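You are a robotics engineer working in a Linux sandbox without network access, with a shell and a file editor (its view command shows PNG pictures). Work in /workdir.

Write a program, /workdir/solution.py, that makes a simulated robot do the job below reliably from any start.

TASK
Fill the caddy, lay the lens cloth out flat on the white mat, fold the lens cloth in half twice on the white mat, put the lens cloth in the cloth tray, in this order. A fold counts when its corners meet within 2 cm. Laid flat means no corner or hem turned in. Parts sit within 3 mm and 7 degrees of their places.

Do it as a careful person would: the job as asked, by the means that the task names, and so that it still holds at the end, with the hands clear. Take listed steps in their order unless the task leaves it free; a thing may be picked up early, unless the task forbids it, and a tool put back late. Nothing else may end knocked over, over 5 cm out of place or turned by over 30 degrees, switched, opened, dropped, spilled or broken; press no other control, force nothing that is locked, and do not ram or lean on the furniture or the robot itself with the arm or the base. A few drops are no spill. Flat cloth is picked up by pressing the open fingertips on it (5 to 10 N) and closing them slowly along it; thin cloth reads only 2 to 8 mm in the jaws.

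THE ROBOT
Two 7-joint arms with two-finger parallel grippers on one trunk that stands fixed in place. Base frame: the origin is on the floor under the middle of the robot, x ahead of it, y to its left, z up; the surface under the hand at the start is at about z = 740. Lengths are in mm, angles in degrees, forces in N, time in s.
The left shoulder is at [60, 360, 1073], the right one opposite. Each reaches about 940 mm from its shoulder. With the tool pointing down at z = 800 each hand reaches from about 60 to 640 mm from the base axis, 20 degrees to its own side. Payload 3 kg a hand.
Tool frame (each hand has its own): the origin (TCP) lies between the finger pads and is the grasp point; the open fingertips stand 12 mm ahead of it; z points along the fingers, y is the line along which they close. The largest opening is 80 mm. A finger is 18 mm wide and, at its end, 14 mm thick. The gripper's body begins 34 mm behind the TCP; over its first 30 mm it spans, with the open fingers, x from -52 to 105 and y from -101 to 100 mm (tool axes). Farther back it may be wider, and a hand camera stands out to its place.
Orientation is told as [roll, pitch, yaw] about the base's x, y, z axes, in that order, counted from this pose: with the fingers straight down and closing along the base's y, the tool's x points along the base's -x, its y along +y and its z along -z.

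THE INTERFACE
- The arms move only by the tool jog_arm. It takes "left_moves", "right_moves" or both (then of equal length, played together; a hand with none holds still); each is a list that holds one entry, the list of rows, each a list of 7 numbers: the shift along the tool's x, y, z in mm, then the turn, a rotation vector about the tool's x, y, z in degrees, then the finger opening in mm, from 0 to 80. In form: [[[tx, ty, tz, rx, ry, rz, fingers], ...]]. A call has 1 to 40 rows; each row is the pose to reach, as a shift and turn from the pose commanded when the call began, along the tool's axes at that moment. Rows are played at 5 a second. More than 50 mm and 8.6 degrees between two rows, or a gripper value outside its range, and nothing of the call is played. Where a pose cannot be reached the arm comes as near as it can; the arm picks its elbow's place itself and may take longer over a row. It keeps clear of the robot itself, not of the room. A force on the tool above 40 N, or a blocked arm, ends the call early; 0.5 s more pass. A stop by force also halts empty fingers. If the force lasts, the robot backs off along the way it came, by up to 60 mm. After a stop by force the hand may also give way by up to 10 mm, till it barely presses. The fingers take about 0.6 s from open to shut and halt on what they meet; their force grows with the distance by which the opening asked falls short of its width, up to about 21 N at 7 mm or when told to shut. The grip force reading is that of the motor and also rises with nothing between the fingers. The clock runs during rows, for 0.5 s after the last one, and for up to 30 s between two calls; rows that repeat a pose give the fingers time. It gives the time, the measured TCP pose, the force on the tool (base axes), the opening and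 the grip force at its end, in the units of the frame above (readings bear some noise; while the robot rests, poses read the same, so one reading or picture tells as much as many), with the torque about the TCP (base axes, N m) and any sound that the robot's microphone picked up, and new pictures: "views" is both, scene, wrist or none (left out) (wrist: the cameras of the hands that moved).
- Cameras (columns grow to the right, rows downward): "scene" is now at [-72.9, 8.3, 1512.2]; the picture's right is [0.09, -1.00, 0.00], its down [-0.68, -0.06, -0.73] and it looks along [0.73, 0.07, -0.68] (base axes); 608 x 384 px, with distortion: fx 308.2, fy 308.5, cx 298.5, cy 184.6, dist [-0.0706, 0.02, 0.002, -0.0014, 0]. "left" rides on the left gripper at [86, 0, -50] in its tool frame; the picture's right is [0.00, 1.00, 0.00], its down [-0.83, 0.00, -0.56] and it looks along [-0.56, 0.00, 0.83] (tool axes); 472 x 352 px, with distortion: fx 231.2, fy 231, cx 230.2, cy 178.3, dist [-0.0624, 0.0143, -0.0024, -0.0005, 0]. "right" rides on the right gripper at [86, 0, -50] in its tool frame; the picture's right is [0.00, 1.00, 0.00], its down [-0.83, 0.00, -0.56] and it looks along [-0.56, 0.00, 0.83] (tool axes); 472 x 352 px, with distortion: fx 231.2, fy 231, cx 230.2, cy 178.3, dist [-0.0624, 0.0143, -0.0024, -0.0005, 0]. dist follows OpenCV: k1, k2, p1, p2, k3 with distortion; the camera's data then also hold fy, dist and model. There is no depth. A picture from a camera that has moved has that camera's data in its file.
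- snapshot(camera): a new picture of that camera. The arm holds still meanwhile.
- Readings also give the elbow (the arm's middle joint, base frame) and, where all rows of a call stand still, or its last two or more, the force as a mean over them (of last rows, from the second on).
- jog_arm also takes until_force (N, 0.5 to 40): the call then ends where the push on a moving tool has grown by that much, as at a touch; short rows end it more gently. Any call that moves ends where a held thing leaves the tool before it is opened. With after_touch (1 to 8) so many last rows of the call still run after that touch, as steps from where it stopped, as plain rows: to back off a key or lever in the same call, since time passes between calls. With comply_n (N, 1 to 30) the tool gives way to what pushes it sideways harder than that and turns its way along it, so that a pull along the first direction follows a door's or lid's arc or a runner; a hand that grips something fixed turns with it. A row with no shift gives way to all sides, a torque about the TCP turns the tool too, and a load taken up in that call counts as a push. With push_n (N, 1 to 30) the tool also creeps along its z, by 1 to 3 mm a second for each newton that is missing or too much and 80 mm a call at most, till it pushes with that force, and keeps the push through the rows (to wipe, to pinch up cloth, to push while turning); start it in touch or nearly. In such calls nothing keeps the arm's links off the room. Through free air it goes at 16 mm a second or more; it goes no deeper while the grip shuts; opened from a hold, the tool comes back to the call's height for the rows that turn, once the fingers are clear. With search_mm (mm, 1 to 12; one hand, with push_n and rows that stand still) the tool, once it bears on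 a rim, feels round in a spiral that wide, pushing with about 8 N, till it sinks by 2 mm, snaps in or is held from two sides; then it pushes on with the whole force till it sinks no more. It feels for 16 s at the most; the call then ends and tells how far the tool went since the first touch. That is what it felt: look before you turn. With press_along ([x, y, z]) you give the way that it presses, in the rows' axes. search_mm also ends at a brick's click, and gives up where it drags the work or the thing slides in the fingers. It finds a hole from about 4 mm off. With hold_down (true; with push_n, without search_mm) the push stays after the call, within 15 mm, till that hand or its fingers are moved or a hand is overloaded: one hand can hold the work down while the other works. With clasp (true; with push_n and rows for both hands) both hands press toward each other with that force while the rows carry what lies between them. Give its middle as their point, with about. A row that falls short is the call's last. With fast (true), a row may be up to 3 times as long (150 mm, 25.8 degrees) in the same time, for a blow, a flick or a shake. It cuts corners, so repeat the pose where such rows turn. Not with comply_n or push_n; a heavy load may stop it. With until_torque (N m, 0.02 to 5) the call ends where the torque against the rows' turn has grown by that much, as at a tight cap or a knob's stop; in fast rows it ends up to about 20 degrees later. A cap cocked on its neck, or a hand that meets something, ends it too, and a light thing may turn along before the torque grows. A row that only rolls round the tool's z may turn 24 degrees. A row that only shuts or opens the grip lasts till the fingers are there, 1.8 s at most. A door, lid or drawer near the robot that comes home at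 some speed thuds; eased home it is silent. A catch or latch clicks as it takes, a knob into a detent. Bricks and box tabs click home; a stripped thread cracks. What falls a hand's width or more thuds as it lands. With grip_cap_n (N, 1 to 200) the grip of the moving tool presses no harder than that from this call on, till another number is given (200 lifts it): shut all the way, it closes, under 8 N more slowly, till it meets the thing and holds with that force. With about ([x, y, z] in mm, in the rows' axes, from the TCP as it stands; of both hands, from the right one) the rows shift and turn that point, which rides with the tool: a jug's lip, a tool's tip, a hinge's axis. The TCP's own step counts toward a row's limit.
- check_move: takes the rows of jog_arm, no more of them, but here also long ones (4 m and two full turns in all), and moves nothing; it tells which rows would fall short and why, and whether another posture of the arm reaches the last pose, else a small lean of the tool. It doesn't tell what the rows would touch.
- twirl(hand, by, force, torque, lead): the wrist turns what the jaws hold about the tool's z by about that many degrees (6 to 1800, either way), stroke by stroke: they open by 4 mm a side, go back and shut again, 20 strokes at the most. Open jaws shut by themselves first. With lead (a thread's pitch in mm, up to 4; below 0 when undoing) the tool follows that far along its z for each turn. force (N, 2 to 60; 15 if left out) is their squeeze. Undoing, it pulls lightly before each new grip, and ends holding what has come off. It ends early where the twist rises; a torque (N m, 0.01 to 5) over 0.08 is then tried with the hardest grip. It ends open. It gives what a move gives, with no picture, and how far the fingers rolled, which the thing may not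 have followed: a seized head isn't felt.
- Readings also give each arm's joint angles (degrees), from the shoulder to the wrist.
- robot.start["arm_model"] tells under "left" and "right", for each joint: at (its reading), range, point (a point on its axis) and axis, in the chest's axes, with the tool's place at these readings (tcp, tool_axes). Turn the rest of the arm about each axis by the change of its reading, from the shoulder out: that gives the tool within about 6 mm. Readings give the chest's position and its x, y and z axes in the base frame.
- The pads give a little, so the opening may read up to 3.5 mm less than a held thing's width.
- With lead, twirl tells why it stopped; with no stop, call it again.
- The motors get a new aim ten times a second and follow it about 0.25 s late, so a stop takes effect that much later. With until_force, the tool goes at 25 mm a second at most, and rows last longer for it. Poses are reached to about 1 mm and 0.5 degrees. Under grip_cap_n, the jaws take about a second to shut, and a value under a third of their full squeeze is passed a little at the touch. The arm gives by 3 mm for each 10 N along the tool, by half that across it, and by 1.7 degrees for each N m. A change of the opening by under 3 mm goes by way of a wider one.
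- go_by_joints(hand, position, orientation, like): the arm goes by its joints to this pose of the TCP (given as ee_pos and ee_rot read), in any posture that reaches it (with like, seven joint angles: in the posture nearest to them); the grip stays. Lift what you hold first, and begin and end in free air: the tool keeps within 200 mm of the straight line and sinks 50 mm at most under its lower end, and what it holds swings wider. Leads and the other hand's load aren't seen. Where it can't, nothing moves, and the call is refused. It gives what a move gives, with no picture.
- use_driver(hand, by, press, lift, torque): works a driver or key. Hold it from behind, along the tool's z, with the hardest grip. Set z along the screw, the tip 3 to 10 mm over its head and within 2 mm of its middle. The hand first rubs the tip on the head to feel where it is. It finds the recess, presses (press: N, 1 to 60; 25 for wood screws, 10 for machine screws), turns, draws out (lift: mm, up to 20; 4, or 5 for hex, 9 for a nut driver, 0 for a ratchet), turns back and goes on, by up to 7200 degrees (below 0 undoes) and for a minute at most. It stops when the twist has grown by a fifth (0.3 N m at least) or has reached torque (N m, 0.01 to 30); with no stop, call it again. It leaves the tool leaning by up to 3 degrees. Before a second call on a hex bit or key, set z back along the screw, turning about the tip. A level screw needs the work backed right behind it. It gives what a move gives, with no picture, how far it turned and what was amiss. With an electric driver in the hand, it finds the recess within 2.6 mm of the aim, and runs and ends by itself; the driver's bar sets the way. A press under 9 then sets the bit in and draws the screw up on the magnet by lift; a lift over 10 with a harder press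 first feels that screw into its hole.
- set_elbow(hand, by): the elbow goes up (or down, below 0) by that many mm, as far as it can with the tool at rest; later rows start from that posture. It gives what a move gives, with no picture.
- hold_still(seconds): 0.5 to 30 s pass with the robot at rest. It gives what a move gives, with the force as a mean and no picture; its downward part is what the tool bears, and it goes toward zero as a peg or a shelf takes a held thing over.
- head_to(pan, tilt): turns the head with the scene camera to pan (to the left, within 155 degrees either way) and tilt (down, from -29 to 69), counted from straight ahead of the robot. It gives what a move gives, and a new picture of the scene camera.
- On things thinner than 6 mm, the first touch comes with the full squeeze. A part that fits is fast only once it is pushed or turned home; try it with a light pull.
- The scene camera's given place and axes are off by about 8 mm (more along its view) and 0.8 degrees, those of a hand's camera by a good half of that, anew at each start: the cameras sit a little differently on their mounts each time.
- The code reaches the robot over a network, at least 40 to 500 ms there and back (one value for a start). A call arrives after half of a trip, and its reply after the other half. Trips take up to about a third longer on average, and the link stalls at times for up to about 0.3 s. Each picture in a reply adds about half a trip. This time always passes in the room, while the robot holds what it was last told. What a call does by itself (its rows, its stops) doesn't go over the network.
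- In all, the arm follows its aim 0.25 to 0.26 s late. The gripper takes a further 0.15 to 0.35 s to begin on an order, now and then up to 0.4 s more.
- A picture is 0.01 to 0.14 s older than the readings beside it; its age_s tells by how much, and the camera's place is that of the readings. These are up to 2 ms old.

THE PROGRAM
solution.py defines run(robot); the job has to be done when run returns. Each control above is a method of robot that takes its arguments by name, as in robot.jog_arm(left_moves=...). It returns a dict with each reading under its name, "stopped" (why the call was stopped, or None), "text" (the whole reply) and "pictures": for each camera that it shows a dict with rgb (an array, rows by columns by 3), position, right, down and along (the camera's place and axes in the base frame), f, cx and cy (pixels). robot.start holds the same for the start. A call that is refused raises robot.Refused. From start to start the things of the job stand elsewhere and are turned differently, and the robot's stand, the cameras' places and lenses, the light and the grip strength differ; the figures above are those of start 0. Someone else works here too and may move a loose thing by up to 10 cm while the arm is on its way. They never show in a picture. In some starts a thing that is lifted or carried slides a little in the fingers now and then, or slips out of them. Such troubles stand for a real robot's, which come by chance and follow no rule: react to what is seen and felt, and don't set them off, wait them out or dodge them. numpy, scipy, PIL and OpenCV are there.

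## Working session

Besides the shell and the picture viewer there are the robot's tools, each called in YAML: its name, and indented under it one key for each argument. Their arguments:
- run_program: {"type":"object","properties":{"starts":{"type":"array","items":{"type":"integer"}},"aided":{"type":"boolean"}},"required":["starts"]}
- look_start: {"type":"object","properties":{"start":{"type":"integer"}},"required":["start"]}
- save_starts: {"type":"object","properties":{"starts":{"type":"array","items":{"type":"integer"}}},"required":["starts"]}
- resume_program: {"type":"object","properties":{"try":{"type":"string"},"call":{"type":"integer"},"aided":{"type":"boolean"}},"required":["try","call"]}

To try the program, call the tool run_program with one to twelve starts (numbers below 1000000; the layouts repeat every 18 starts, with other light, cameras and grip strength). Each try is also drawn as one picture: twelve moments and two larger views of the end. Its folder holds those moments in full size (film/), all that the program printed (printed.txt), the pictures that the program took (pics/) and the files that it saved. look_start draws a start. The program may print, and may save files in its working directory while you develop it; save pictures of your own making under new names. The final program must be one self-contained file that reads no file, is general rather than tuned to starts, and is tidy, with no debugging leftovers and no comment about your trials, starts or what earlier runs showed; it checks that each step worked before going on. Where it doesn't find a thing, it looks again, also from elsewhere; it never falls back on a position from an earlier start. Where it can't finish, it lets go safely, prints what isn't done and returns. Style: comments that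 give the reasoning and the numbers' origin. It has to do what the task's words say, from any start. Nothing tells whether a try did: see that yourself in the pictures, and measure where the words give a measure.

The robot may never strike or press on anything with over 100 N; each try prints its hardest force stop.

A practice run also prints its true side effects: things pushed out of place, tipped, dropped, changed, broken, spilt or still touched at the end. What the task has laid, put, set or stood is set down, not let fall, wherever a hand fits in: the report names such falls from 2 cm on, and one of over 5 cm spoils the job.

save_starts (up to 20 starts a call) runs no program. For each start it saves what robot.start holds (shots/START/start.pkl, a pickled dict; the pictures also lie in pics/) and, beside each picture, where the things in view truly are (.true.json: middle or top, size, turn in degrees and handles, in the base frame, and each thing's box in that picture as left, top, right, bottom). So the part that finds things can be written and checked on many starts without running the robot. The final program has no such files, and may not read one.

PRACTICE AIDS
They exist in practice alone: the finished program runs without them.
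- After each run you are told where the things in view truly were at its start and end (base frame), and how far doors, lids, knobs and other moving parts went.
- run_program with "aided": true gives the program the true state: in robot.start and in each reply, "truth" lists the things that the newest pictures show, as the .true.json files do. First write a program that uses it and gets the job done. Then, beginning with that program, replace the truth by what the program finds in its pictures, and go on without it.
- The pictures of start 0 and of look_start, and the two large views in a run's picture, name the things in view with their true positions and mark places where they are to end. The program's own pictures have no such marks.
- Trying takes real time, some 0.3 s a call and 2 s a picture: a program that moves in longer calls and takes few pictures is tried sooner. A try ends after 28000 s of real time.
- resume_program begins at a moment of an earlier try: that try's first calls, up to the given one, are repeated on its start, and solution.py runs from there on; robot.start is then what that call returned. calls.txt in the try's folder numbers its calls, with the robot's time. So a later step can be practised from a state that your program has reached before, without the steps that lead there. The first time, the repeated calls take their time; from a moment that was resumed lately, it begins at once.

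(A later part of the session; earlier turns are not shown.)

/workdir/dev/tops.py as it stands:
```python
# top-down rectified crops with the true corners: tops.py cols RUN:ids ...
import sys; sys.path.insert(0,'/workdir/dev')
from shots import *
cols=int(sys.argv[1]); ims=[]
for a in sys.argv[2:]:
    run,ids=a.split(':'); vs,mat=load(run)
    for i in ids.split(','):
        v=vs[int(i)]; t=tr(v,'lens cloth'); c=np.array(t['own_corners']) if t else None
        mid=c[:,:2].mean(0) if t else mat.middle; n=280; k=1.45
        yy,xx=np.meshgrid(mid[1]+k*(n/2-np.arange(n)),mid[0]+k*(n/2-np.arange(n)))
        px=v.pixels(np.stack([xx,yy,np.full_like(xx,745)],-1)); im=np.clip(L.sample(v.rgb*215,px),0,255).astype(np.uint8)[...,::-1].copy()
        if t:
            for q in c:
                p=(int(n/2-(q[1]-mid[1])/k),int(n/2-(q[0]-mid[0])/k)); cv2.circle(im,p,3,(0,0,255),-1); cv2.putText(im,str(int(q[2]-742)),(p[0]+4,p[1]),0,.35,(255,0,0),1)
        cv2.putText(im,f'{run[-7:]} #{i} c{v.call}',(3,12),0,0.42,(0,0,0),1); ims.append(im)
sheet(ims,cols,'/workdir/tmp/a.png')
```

View /workdir/tmp/a.png

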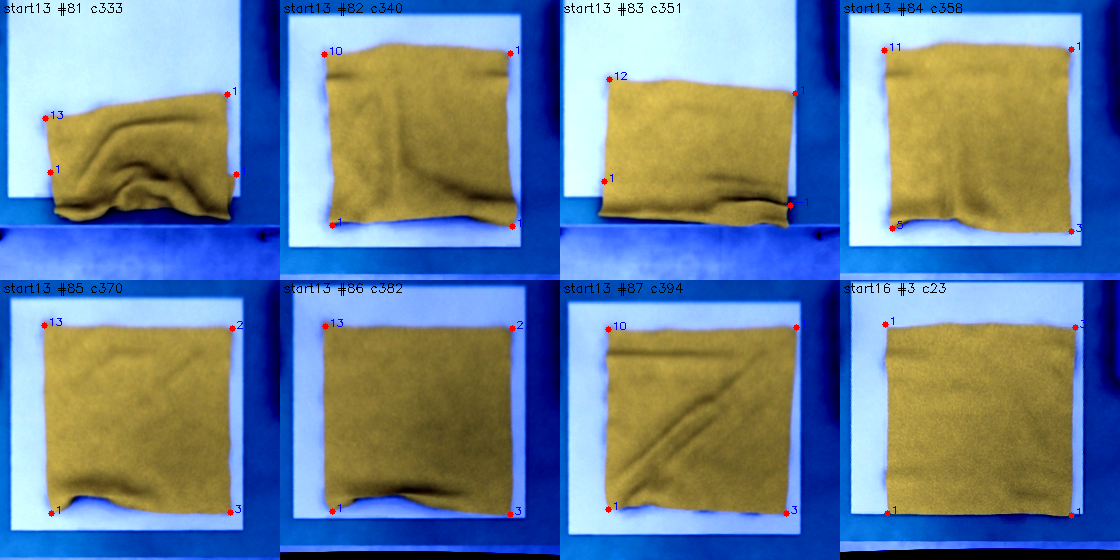

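```bash
cd /workdir; grep -n "swab\|!!\|plan(2\|search" runs/078_start9/log.txt | cut -c1-210 | head -44; grep -c "left the tool" runs/078_start*/log.txt; grep -h filled runs/078*/log.txt
```

```text
9:  seek swab tube [0, 1, 2, 3, 4, 5] 1.60 [623.7, 283.0, 782.0] [0.0, 0.0, 1.0] true ([623.0, 284.0, 782.0], 0)
39:[82s c44] plan(2) -> ([623.7, 283.0, 810.0, 60.0, 0.0, 0.0], 43)
40:[85s c46] refit(swab tube, left) -> 1.16
42:[85s c46] plan(2) -> ([623.5, 283.8, 810.0, 60.0, 0.0, 0.0], 43)
43:[90s c49] refit(swab tube, left, 6) -> 1.76
44:[92s c50] approach(swab tube, <function Filling.transfer.<locals>.<lambda> at 0x7f665ce6b6) -> True
45:  grip shot 20 swab tube est [-0.4, 0.1, 26.9] true ([0.5, -0.2, 26.9], 1) w 24.8
46:[92s c51] route(swab tube, [623.5, 283.8, 810.0, 60.0, 0.0, 0.0], [809.3, 506.3, 816.0, 60.0, 0.0, 0.0]) -> ([623.5, 283.8, 849.6, 60.0, 0.0, 0.0], [809.3, 506.3, 849.6, 60.0, 0.0, 0.0], [809.3, 506.3, 849.6
47:[96s c52] !! jog_arm stopped: stopped in row 16 (left hand): the held thing left the tool; the commanded pose is now the measured one
48:   MOVED shot 21 swab tube [623. 284. 782.] -> [696. 513. 753.] tilt 89
50:  seek swab tube [23] 2.00 [696.6, 512.5, 752.8] [-0.1, 1.0, 0.0] true ([696.0, 513.0, 753.0], 89)
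51:  seek swab tube [24, 25] 1.63 [696.6, 512.1, 752.8] [-0.1, 1.0, 0.0] true ([696.0, 513.0, 753.0], 89)
52:[118s c64] search(2) -> None
53:[124s c66] refit(swab tube, left) -> 2.05
55:[130s c70] approach(swab tube, <function Filling.stand_up.<locals>.plan at 0x7f6672a97c40>) -> False
56:[130s c70] stand_up(swab tube) -> None
58:  seek swab tube [29] 1.86 [696.8, 512.2, 752.8] [-0.1, 1.0, 0.0] true ([696.0, 513.0, 753.0], 89)
59:  seek swab tube [30, 31] 1.61 [696.5, 512.8, 752.8] [-0.1, 1.0, 0.0] true ([696.0, 513.0, 753.0], 89)
60:[149s c80] search(2) -> None
61:[156s c82] refit(swab tube, left) -> 2.04
64:[162s c86] approach(swab tube, <function Filling.stand_up.<locals>.plan at 0x7f6672a97c40>) -> False
65:[162s c86] stand_up(swab tube) -> None
67:  seek swab tube [35] 1.86 [696.5, 512.1, 752.8] [-0.1, 1.0, 0.0] true ([696.0, 513.0, 753.0], 89)
68:  seek swab tube [36, 37] 1.59 [696.1, 513.1, 752.8] [-0.1, 1.0, 0.0] true ([696.0, 513.0, 753.0], 89)
69:[180s c96] search(2) -> None
70:[187s c98] refit(swab tube, left) -> 1.98
72:[193s c102] approach(swab tube, <function Filling.stand_up.<locals>.plan at 0x7f6672a97c40>) -> False
73:[193s c102] stand_up(swab tube) -> None
75:  seek swab tube [41] 1.87 [696.5, 512.1, 752.8] [-0.1, 1.0, 0.0] true ([696.0, 513.0, 753.0], 89)
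76:  seek swab tube [42, 43] 1.59 [696.6, 512.9, 752.8] [-0.1, 1.0, 0.0] true ([696.0, 513.0, 753.0], 89)
77:[211s c112] search(2) -> None
78:[218s c114] refit(swab tube, left) -> 2.05
80:[221s c116] !! jog_arm stopped: stopped in row 2 (left hand): the force on the tool passed its limit at 47 N (the readings are from after the stop); the commanded pose is now the measured one
81:[223s c117] !! jog_arm stopped: stopped in row 2 (left hand): the force on the tool passed its limit at 40 N (the readings are from after the stop); the commanded pose is now the measured one
82:[225s c118] approach(swab tube, <function Filling.stand_up.<locals>.plan at 0x7f665cef7a60>) -> False
83:[225s c118] stand_up(swab tube) -> None
85:  seek swab tube [47] 1.92 [696.6, 512.4, 752.8] [-0.1, 1.0, 0.0] true ([696.0, 513.0, 753.0], 89)
86:  seek swab tube [48, 49] 1.59 [696.8, 511.7, 752.8] [-0.1, 1.0, 0.0] true ([696.0, 513.0, 753.0], 89)
87:[243s c128] search(2) -> None
88:[250s c130] refit(swab tube, left) -> 2.08
90:[256s c134] approach(swab tube, <function Filling.stand_up.<locals>.plan at 0x7f6672a97c40>) -> False
91:[256s c134] stand_up(swab tube) -> None
93:  seek swab tube [53] 1.88 [696.3, 512.4, 752.8] [-0.1, 1.0, 0.0] true ([696.0, 513.0, 753.0], 89)
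94:  seek swab tube [54, 55] 1.62 [696.9, 512.4, 752.8] [-0.1, 1.0, 0.0] true ([696.0, 513.0, 753.0], 89)
runs/078_start1/log.txt:3
runs/078_start10/log.txt:4
runs/078_start13/log.txt:4
runs/078_start15/log.txt:0
runs/078_start3/log.txt:3
runs/078_start5/log.txt:1
runs/078_start8/log.txt:0
runs/078_start9/log.txt:1
filled c86 153s real 191
filled c86 151s real 187
filled c85 155s real 195
filled c86 171s real 209
filled c84 145s real 184
filled c86 151s real 182
filled c84 142s real 186
```

```bash
cd /workdir; grep -n "def lying" -B8 -A4 src/40_parts.py; grep -n "def upright" -A3 src/40_parts.py; grep -n "RIM\b.*=\|FLOOR.*=" src/*.py | head -3; sed -n '/^class View/,$p' src/20_view.py | head -90; cat src/50_bench.py; tail -25 dev/cadlog.py
```

```text
35-    def lean(self):
36-        return float(np.degrees(np.arccos(np.clip(self.axes[2, 2], -1, 1))))
37-
38-    @property
39-    def upright(self):
40-        return self.lean < 1
41-
42-    @property
43:    def lying(self):
44-        return self.lean > 70
45-
46-    def solids(self, place, part_axes):
47-        return [piece @ part_axes.T + place for _, piece in self.pieces]
39:    def upright(self):
40-        return self.lean < 1
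41-
42-    @property
src/30_mat.py:122:TRAY_SIDE, TRAY_FLOOR, TRAY_RIM = 190.0, TABLE + 4.0, TABLE + 20.0      # as measured in the pictures
src/40_parts.py:224:    RIM, FLOOR, HALF = TABLE + 23.6, TABLE + 8.0, (34.0, 120.0)
class View:
    """A picture with its camera. mounts[name] is that camera's true place on its mount: a shift and a turn
    in the camera's own axes, found by calibrate(). whites[name] is how that camera shows the white mat."""

    def __init__(self, name, picture, mounts, whites, tool=None, opening=80.0):
        self.name, self.mounts, self.whites = name, mounts, whites
        self.tool, self.opening, self.masks = tool, opening, {}
        self.raw = np.asarray(picture["rgb"], np.float32)
        self.size = self.raw.shape[1::-1]
        self.given_place = np.array(picture["position"], float)
        # A hand camera's place is told with a standing error of up to 1 mm, which the resting tool's reading lacks.
        if tool is not None and dist(tool[:3] + axes(tool) @ HAND_CAMERA, self.given_place) < 2.5:
            self.given_place = tool[:3] + axes(tool) @ HAND_CAMERA
        given = np.array([picture["right"], picture["down"], picture["along"]], float).T
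        self.given_axes = Rotation.from_matrix(given).as_matrix()
        self.focal = np.array([picture["f"], picture.get("fy", picture["f"])], float)
        self.centre = np.array([picture["cx"], picture["cy"]], float)
        self.lens = np.array(picture.get("dist", np.zeros(5)), float)

    @property
    def place(self):
        return self.given_place + self.given_axes @ self.mounts[self.name][:3]

    @property
    def axes(self):
        return self.given_axes @ Rotation.from_rotvec(self.mounts[self.name][3:], degrees=True).as_matrix()

    @property
    def rgb(self):
        """Colours with the mat's white as 1, which takes out the camera's cast and brightness."""
        return self.raw / self.whites[self.name]

    def mask(self, colour):
        """1 where the picture has that colour. "clear" is where the hand's own fingers hide nothing."""
        if colour not in self.masks:
            found = self._clear() if colour == "clear" else is_colour(self.rgb, colour)
            self.masks[colour] = found.astype(np.float32)
        return self.masks[colour]

    def _clear(self):
        clear = np.zeros(self.raw.shape[:2], np.uint8)
        clear[2:-2, 2:-2] = 1
        for sign, (near, far) in itertools.product((-1, 1), zip(FINGER, FINGER[1:])) if self.tool is not None else ():
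            block = [(x, sign * (self.opening / 2 + y), z) for z, half, inner, outer in (near, far)
                     for x in (-half - 1, half + 1) for y in (inner - 1, outer + 1)]
            corners = self.pixels(self.tool[:3] + np.array(block) @ axes(self.tool).T)
            cv2.fillConvexPoly(clear, cv2.convexHull(np.round(corners[corners[:, 0] > -999]).astype(np.int32)), 0)
        return clear

    def pixels(self, points):
        """Where points show; those behind the camera or far outside its field go to (-1000, -1000)."""
        q = (np.asarray(points, float) - self.place) @ self.axes
        x, y = (q[..., i] / np.maximum(q[..., 2], 1e-3) for i in (0, 1))
        r2 = x * x + y * y
        seen = (q[..., 2] > 1) & (r2 < 3.0)
        x, y, r2 = x * seen, y * seen, r2 * seen
        k1, k2, p1, p2, k3 = self.lens
        gain = 1 + r2 * (k1 + r2 * (k2 + r2 * k3))
        bent = np.stack([x * gain + 2 * p1 * x * y + p2 * (r2 + 2 * x * x),
                         y * gain + 2 * p2 * x * y + p1 * (r2 + 2 * y * y)], -1)
        return np.where(seen[..., None], bent * self.focal + self.centre, -1000.0)

    def rays(self, pixels):
        pixels = np.asarray(pixels, float)
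        flat = cv2.undistortPointsIter(((pixels - self.centre) / self.focal).reshape(-1, 1, 2), np.eye(3), self.lens,
                                       None, None, (cv2.TERM_CRITERIA_COUNT, 20, 0)).reshape(-1, 2)
        return (np.c_[flat, np.ones(len(flat))] @ self.axes.T).reshape(pixels.shape[:-1] + (3,))

    def on_plane(self, pixels, z):
        rays = self.rays(pixels)
        return self.place + rays * ((z - self.place[2]) / rays[..., 2:])

    def inside(self, pixels, margin=1.0):
        return np.all((pixels >= margin) & (pixels <= np.array(self.size) - 1 - margin), -1)


def sample(image, pixels):
    """Values of an image between its pixels; 0 outside it."""
    flat = np.asarray(pixels, np.float32).reshape(-1, 2)
    width = 1000        # OpenCV takes maps of under 32767 rows and columns
    padded = np.zeros(((len(flat) // width + 1) * width, 2), np.float32)
    padded[:len(flat)] = flat
    out = cv2.remap(np.asarray(image, np.float32), padded.reshape(-1, width, 2), None, cv2.INTER_LINEAR)
    return out.reshape((-1,) + image.shape[2:])[:len(flat)].reshape(np.shape(pixels)[:-1] + image.shape[2:])


def lifted(xy, z):
    xy = np.asarray(xy, float)
    return np.concatenate([xy, np.broadcast_to(z, xy.shape[:-1])[..., None]], -1)


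# ------------------------------------------------------------------------------------------ the bench

class Bench:
    """What all steps share: the arms, the cameras, the mat and the tray."""

    def __init__(self, robot):
        self.robot, self.arms = robot, Arms(robot)
        self.mounts = {name: np.zeros(6) for name in (*HANDS, "scene")}
        self.whites = {name: np.full(3, 200.0) for name in self.mounts}
        self.mat, self.tray, self.first_views = None, None, []
        self.obstacles = np.zeros((0, 3))       # points on the filled caddy

    def look(self, name):
        picture = self.robot.snapshot(camera=name)["pictures"][name]
        hand = (self.arms.measured(name), self.arms.width(name)) if name in HANDS else ()
        return View(name, picture, self.mounts, self.whites, *hand)

    def rest_pose(self, hand):
        """Beside the table's front corner, where the arm hides nothing from the head."""
        return pose((400, 650 * SIDE[hand]), 1050)

    def park(self, *hands):
        self.arms.move({h: [at_height(self.arms.aim[h], max(self.arms.aim[h][2], 950)), self.rest_pose(h)]
                        for h in hands})

    def ground(self, xy):
        return MAT_TOP if self.mat.beyond(xy) < 0 else TABLE

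    def survey(self):
        """Finds the mat, and learns from it where the cameras truly sit and how they show white."""
        self.arms.move({h: [(self.rest_pose(h), 80)] for h in HANDS})
        for head in (None, (0, 43), (30, 43), (-30, 43)):
            if head:
                self.robot.head_to(pan=head[0], tilt=head[1])
            scene = self.look("scene")
            from_head = find_mat([scene])
            if from_head is None:
                continue
            views = [scene] + self.mat_views(from_head)
            from_hands = find_mat(views[1:])
            if from_hands is not None:
                for name in self.whites:
                    self.whites[name] = mat_white([v for v in views if v.name == name], from_hands)
                self.mat = calibrate(views, {"scene": from_head, "left": from_hands, "right": from_hands})
                self.tray = find_tray(views)
                if self.mat is not None and self.tray is not None:
                    self.first_views = views
                    return
            self.park(*HANDS)
        raise Trouble("the white mat and the tray were not found")

    def mat_views(self, mat):
        """Each hand looks at the mat from its side and from the front; the left, which needs the finest aim for
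        the caddy, looks across it the other way too."""
        def over(hand, ahead, aside, z, yaw):
            return within_reach(hand, pose(mat.middle + [ahead, aside * SIDE[hand]], z, yaw * SIDE[hand]))

        views = []
        for place in ((-80, 190, 970, -90), (-140, 220, 1000, 0)):
            self.arms.move({h: [over(h, *place)] for h in HANDS}, rest=4)
            views += [self.look(h) for h in HANDS]
        across = over("left", -50, 40, 960, 75 + azimuth(outward("left", mat.middle)))
        self.arms.move({"left": [across], "right": [self.rest_pose("right")]}, rest=4)
        return views + [self.look("left")]

def _gi2(self,part,view):
    _gi(self,part,view); self.t0=true_in_tool(view,part)
    log(f'  grip shot {view.shot}',part.name,'est',fmt(self.place+self.axes[:,2]*part.height/2),'true',fmt(self.t0),'w',view.opening)
Grip.__init__=_gi2
_gu=Grip.update
def _gu2(self,view):
    _gu(self,view); t=true_in_tool(view,self.part)
    log(f'  update shot {view.shot}',self.part.name,'moved',fmt(self.moved),'est',fmt(self.place+self.axes[:,2]*self.part.height/2),'true',fmt(t),'w',view.opening)
    if t and self.t0 and (dist(t[0],self.t0[0])>2.2 or t[1]>3): log('SLID',self.part.name,fmt(t[0]-self.t0[0]),t[1],'moved',fmt(self.moved))
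    elif self.moved[0]>6 and self.moved[1]>1.6: log('false slip',self.part.name,fmt(self.moved))
Grip.update=_gu2
_ins=Filling.insert
def _ins2(self,*a):
    r=_ins(self,*a); log('  insert',a[0],r,fmt(self.note)); 
    if len(self.note)>1 or not r: log('RETRY insert',a[0],r,len(self.note))
    return r
Filling.insert=_ins2
_cf=Filling.confirm
def _cf2(self,i,v):
    r=_cf(self,i,v); log(f'  confirm shot {v.shot}',i,r,fmt([float(x) for x in self.verdict])); return r
Filling.confirm=_cf2

_fl=fit_leaning
def fit_leaning(views,part,*a):
    r=_fl(views,part,*a); t=truth_of({'truth':views[0].truth},part.name); log('  leaning',fmt(r[0]),fmt(r[1]+r[2][:,2]*part.height/2),fmt(r[2][:,2]*57),'true',t and (t['centre'],t['tilt'])); return r
```

```bash
cd /workdir; awk '/c211\]/,/c258\]/' runs/078_start5/log.txt | cut -c1-170 | tail -9; awk '/c303\]/,/c317\]/' runs/078_start5/log.txt | cut -c1-170; grep -E "^30[4-9] " runs/078_start5/joints.txt | cut -c1-150; python3 dev/tops.py 6 078_start5:40,41,42,50,51,60,61,72,73,74,75,85
```

```text
  > hold_neighbours c242
   c243 off left [600, 300, 766, -90, 0, -8] [256, 0, 222, 0, 4, 0] [-10, 55, 26, 50, -14, 72, -82]
   c243 off right [600, -96, 766, 90, 0, 8] [241, -2, 230, 0, 12, 5] [163, -80, -91, 54, -78, 77, -51]
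   c245 off left [856, 300, 1098, -90, 4, -8] [-4, 1, -20, 0, 0, 0] [-4, 60, 24, 25, -13, 90, -83]
   MOVED shot 73 lens cloth [ 659.   58. 1023.] -> [837. -36. 828.] tilt None
  c247 pinch l [674, 209, 1030, -80, 0, 0] w79.9
  MISHAP c247 in hold_neighbours: the cloth is out of reach [79.9, 1.5]
   MOVED shot 74 lens cloth [837. -36. 828.] -> [832. -53. 763.] tilt None
[519s c258] SEE shot 75 a0.351 at [842, -58] t-16 [141, 270] blunt 77 hems 0  TRUE [[828, -80], [812, 89], [788, -116], [783, -168]] sides [98, 169, 206, 52] max 259 top 
[621s c303] SEE shot 85 a0.377 at [707, 221] t-2 [147, 279] blunt 73 hems 0  TRUE [[786, 327], [676, 328], [661, 102], [767, 89]] sides [238, 111, 226, 107] max 257 top 7
  > gather c303
  c306 pinch l [741, 274, 775, -90, -1, 0] w64.3
  MISHAP c306 in gather: the hands did not get to their places [64.3, 80.0]
[635s c310] SEE shot 86 a0.386 at [705, 219] t-2 [148, 279] blunt 57 hems 0  TRUE [[788, 323], [661, 334], [661, 102], [767, 89]] sides [235, 127, 232, 107] max 267 top 7
  > gather c310
  c313 pinch l [719, 245, 775, -90, -1, 0] w64.1
  MISHAP c313 in gather: the hands did not get to their places [64.1, 80.0]
[649s c317] SEE shot 87 a0.388 at [704, 220] t-3 [151, 279] blunt 59 hems 0  TRUE [[788, 323], [661, 334], [661, 102], [768, 89]] sides [235, 127, 232, 108] max 267 top 7
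304 625 jog_ ([738, 272, 930], [-3, 33, 12, 94, -8, 54, -78]) ([460, -148, 1032], [17, -14, 11, 140, 3, 54, 6])
305 626 jog_ ([738, 271, 802], [-2, 45, 10, 94, -11, 42, -76]) ([460, -148, 1032], [17, -14, 11, 140, 3, 54, 6])
306 628 jog_ ([741, 274, 775], [-2, 49, 10, 92, -11, 41, -77]) ([460, -148, 1032], [17, -14, 11, 140, 3, 54, 6])
307 628 jog_ ([741, 274, 775], [-2, 49, 10, 92, -11, 41, -77]) ([460, -148, 1032], [17, -14, 11, 140, 3, 54, 6])
308 631 jog_ ([737, 394, 892], [-13, 35, 11, 97, -8, 49, -88]) ([457, -267, 1034], [13, -22, 0, 147, 0, 54, -6])
309 635 jog_ ([616, 223, 1028], [8, 7, 6, 116, -1, 57, 15]) ([461, -180, 1028], [18, -16, 6, 143, 2, 53, 3])
```

View /workdir/tmp/a.png

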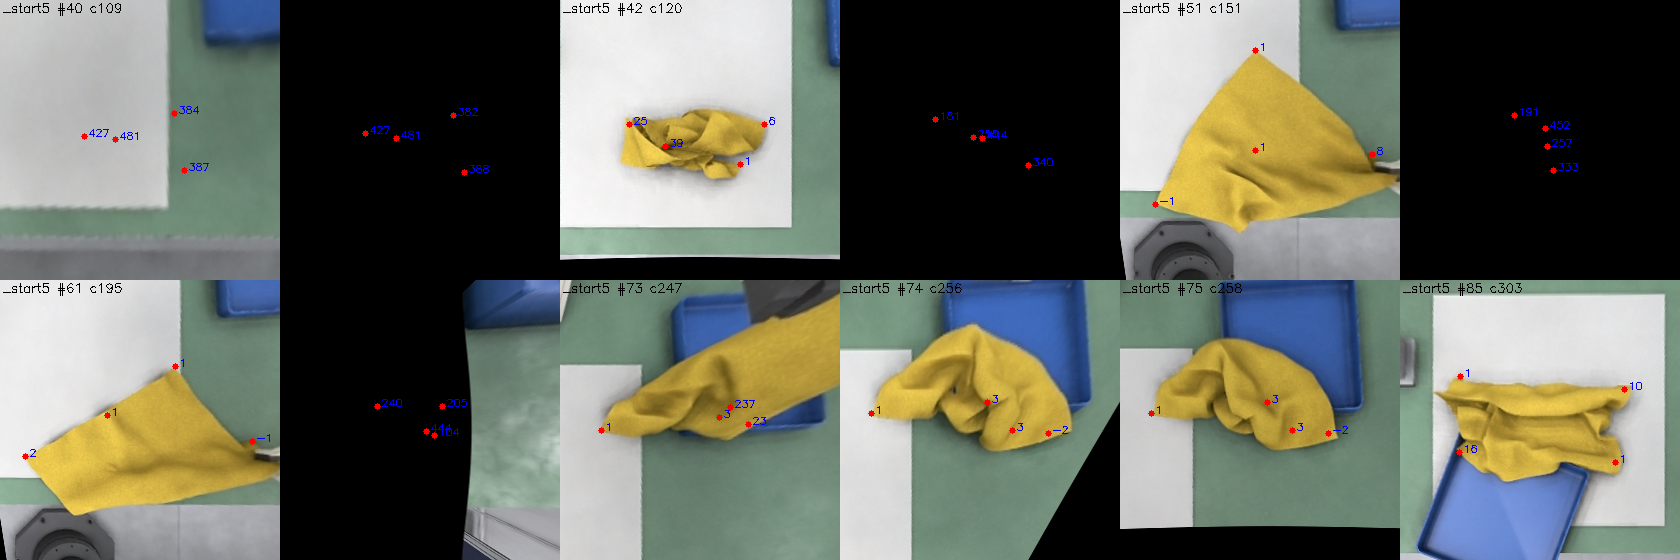

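```bash
cd /workdir; awk '$1>=213 && $1<=246' runs/078_start5/joints.txt | sed 's/, /,/g' | cut -c1-140; grep -h " off " runs/078*/log.txt | cut -c1-120 | head -20
```

```text
213 436 jog_ ([708,229,801],[-20,49,35,98,-37,45,-57]) ([459,-171,1030],[69,-21,-43,142,-17,55,19])
214 437 jog_ ([707,227,766],[-18,52,33,97,-39,43,-56]) ([459,-171,1030],[69,-21,-43,142,-17,55,19])
215 443 jog_ ([707,227,763],[-18,52,32,97,-39,43,-56]) ([459,-171,1030],[69,-21,-43,142,-17,55,19])
216 445 jog_ ([707,227,842],[-21,44,37,100,-34,48,-58]) ([459,-171,1030],[69,-21,-43,142,-17,55,19])
217 452 jog_ ([648,79,1230],[-23,21,57,80,-5,81,-59]) ([650,-131,1010],[118,-82,-96,119,0,34,-92])
220 455 jog_ ([648,79,1230],[-23,21,57,80,-5,81,-59]) ([670,-80,1151],[125,-74,-87,111,3,34,-80])
223 457 jog_ ([648,79,1230],[-23,21,57,80,-5,81,-59]) ([674,31,1152],[141,-72,-90,103,2,27,-78])
224 460 jog_ ([648,79,1230],[-23,21,57,80,-5,81,-59]) ([674,30,1152],[141,-72,-90,103,2,27,-78])
225 462 jog_ ([648,161,1119],[-38,14,57,104,9,63,-77]) ([648,-3,1121],[155,-34,-113,90,-17,63,-49])
226 464 jog_ ([648,161,1119],[-38,14,57,104,9,63,-77]) ([650,-5,1120],[155,-35,-113,90,-17,63,-50])
227 465 jog_ ([650,273,1140],[-48,8,53,104,14,70,-90]) ([650,-5,1120],[155,-35,-113,90,-17,63,-50])
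228 467 jog_ ([650,282,1061],[-58,23,57,112,43,66,-115]) ([650,40,1203],[164,-54,-92,68,-46,86,-34])
231 471 jog_ ([629,144,877],[-45,56,54,114,54,48,-139]) ([650,40,1203],[164,-54,-92,68,-46,86,-34])
234 473 jog_ ([649,47,872],[-34,62,56,107,56,40,-138]) ([650,39,1203],[164,-54,-92,68,-46,86,-34])
235 475 jog_ ([649,47,872],[-34,62,56,107,56,40,-138]) ([650,39,1203],[164,-54,-92,68,-46,86,-34])
236 477 jog_ ([650,158,882],[-45,57,54,111,51,51,-136]) ([650,39,1203],[164,-54,-92,68,-46,86,-34])
239 479 jog_ ([658,46,872],[-33,63,56,105,55,41,-136]) ([649,39,1203],[164,-54,-92,68,-46,86,-34])
240 481 jog_ ([658,46,872],[-33,63,56,105,55,41,-136]) ([649,40,1203],[164,-54,-92,68,-46,86,-34])
241 484 jog_ ([647,239,1116],[-34,8,43,106,16,66,-88]) ([649,-81,1120],[137,-59,-85,96,-47,75,-38])
242 488 jog_ ([648,281,1118],[-36,7,40,106,17,68,-92]) ([649,-121,1121],[131,-60,-83,98,-47,76,-40])
243 491 jog_ ([856,300,988],[-11,56,27,51,-14,73,-82]) ([840,-98,996],[164,-80,-91,55,-79,78,-52])
244 492 jog_ ([856,301,988],[-11,56,27,51,-14,73,-82]) ([840,-99,996],[164,-80,-91,55,-79,78,-52])
245 494 jog_ ([851,301,1078],[-4,61,24,26,-14,91,-84]) ([840,-99,996],[164,-80,-91,55,-79,78,-52])
246 497 jog_ ([674,209,1030],[-16,19,33,103,-12,61,-58]) ([840,-99,996],[164,-80,-91,55,-79,78,-52])
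   c194 off left [649, -179, 1230, -90, 11, -25] [1, 87, -102, 0, -11, 0] [163, -61, -93, 76, -48, 71, -31]
   c194 off right [649, -389, 1010, 90, 0, 80] [-1, 15, 129, 0, 0, -60] [-10, 6, 2, 101, 20, 75, -102]
   c138 off left [757, 389, 836, -94, 0, 0] [-17, 2, -35, 0, 0, 0] [-21, 46, 21, 94, -22, 43, -83]
   c138 off right [745, 165, 838, 86, 2, 20] [-27, 2, -56, 0, -1, 0] [29, 88, 29, 23, -14, 58, -51]
   c327 off left [749, 372, 837, -92, 0, 0] [-16, 0, -37, 0, 0, 0] [-10, 43, 10, 97, -11, 40, -86]
   c327 off right [738, 150, 838, 87, 1, 12] [-26, 0, -54, 0, 0, 0] [31, 82, 16, 28, -7, 62, -51]
   c138 off left [760, 325, 836, -98, 0, 0] [-18, 3, -38, 0, 0, 0] [-14, 46, 19, 93, -20, 43, -83]
   c138 off right [731, 112, 836, 82, 0, 0] [-20, 1, -43, 0, 0, 0] [35, 81, 3, 26, -3, 72, -45]
   c228 off right [650, 80, 1230, 90, 1, 16] [0, -40, -27, 0, 0, 2] [163, -54, -91, 68, -45, 86, -34]
   c228 off left [650, 290, 1010, -90, 0, -80] [1, -7, 51, 0, 0, 23] [-58, 22, 56, 111, 42, 66, -114]
   c243 off left [600, 300, 766, -90, 0, -8] [256, 0, 222, 0, 4, 0] [-10, 55, 26, 50, -14, 72, -82]
   c243 off right [600, -96, 766, 90, 0, 8] [241, -2, 230, 0, 12, 5] [163, -80, -91, 54, -78, 77, -51]
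   c245 off left [856, 300, 1098, -90, 4, -8] [-4, 1, -20, 0, 0, 0] [-4, 60, 24, 25, -13, 90, -83]
   c106 off left [649, 85, 1120, -90, 0, -20] [-3, -14, -3, -1, -1, 1] [25, 13, -4, 96, 21, 64, -77]
   c106 off right [649, -85, 1120, 90, 0, 20] [-3, 12, 0, 0, 0, 1] [10, 12, 11, 98, 19, 62, -76]
   c108 off right [643, -170, 1141, 91, 0, 22] [2, -25, 4, -1, 0, -2] [3, 6, 7, 102, 20, 69, -86]
   c109 off left [649, 0, 1230, -90, 0, -15] [4, 16, 3, 1, 0, 0] [28, 20, -2, 69, 14, 83, -64]
```

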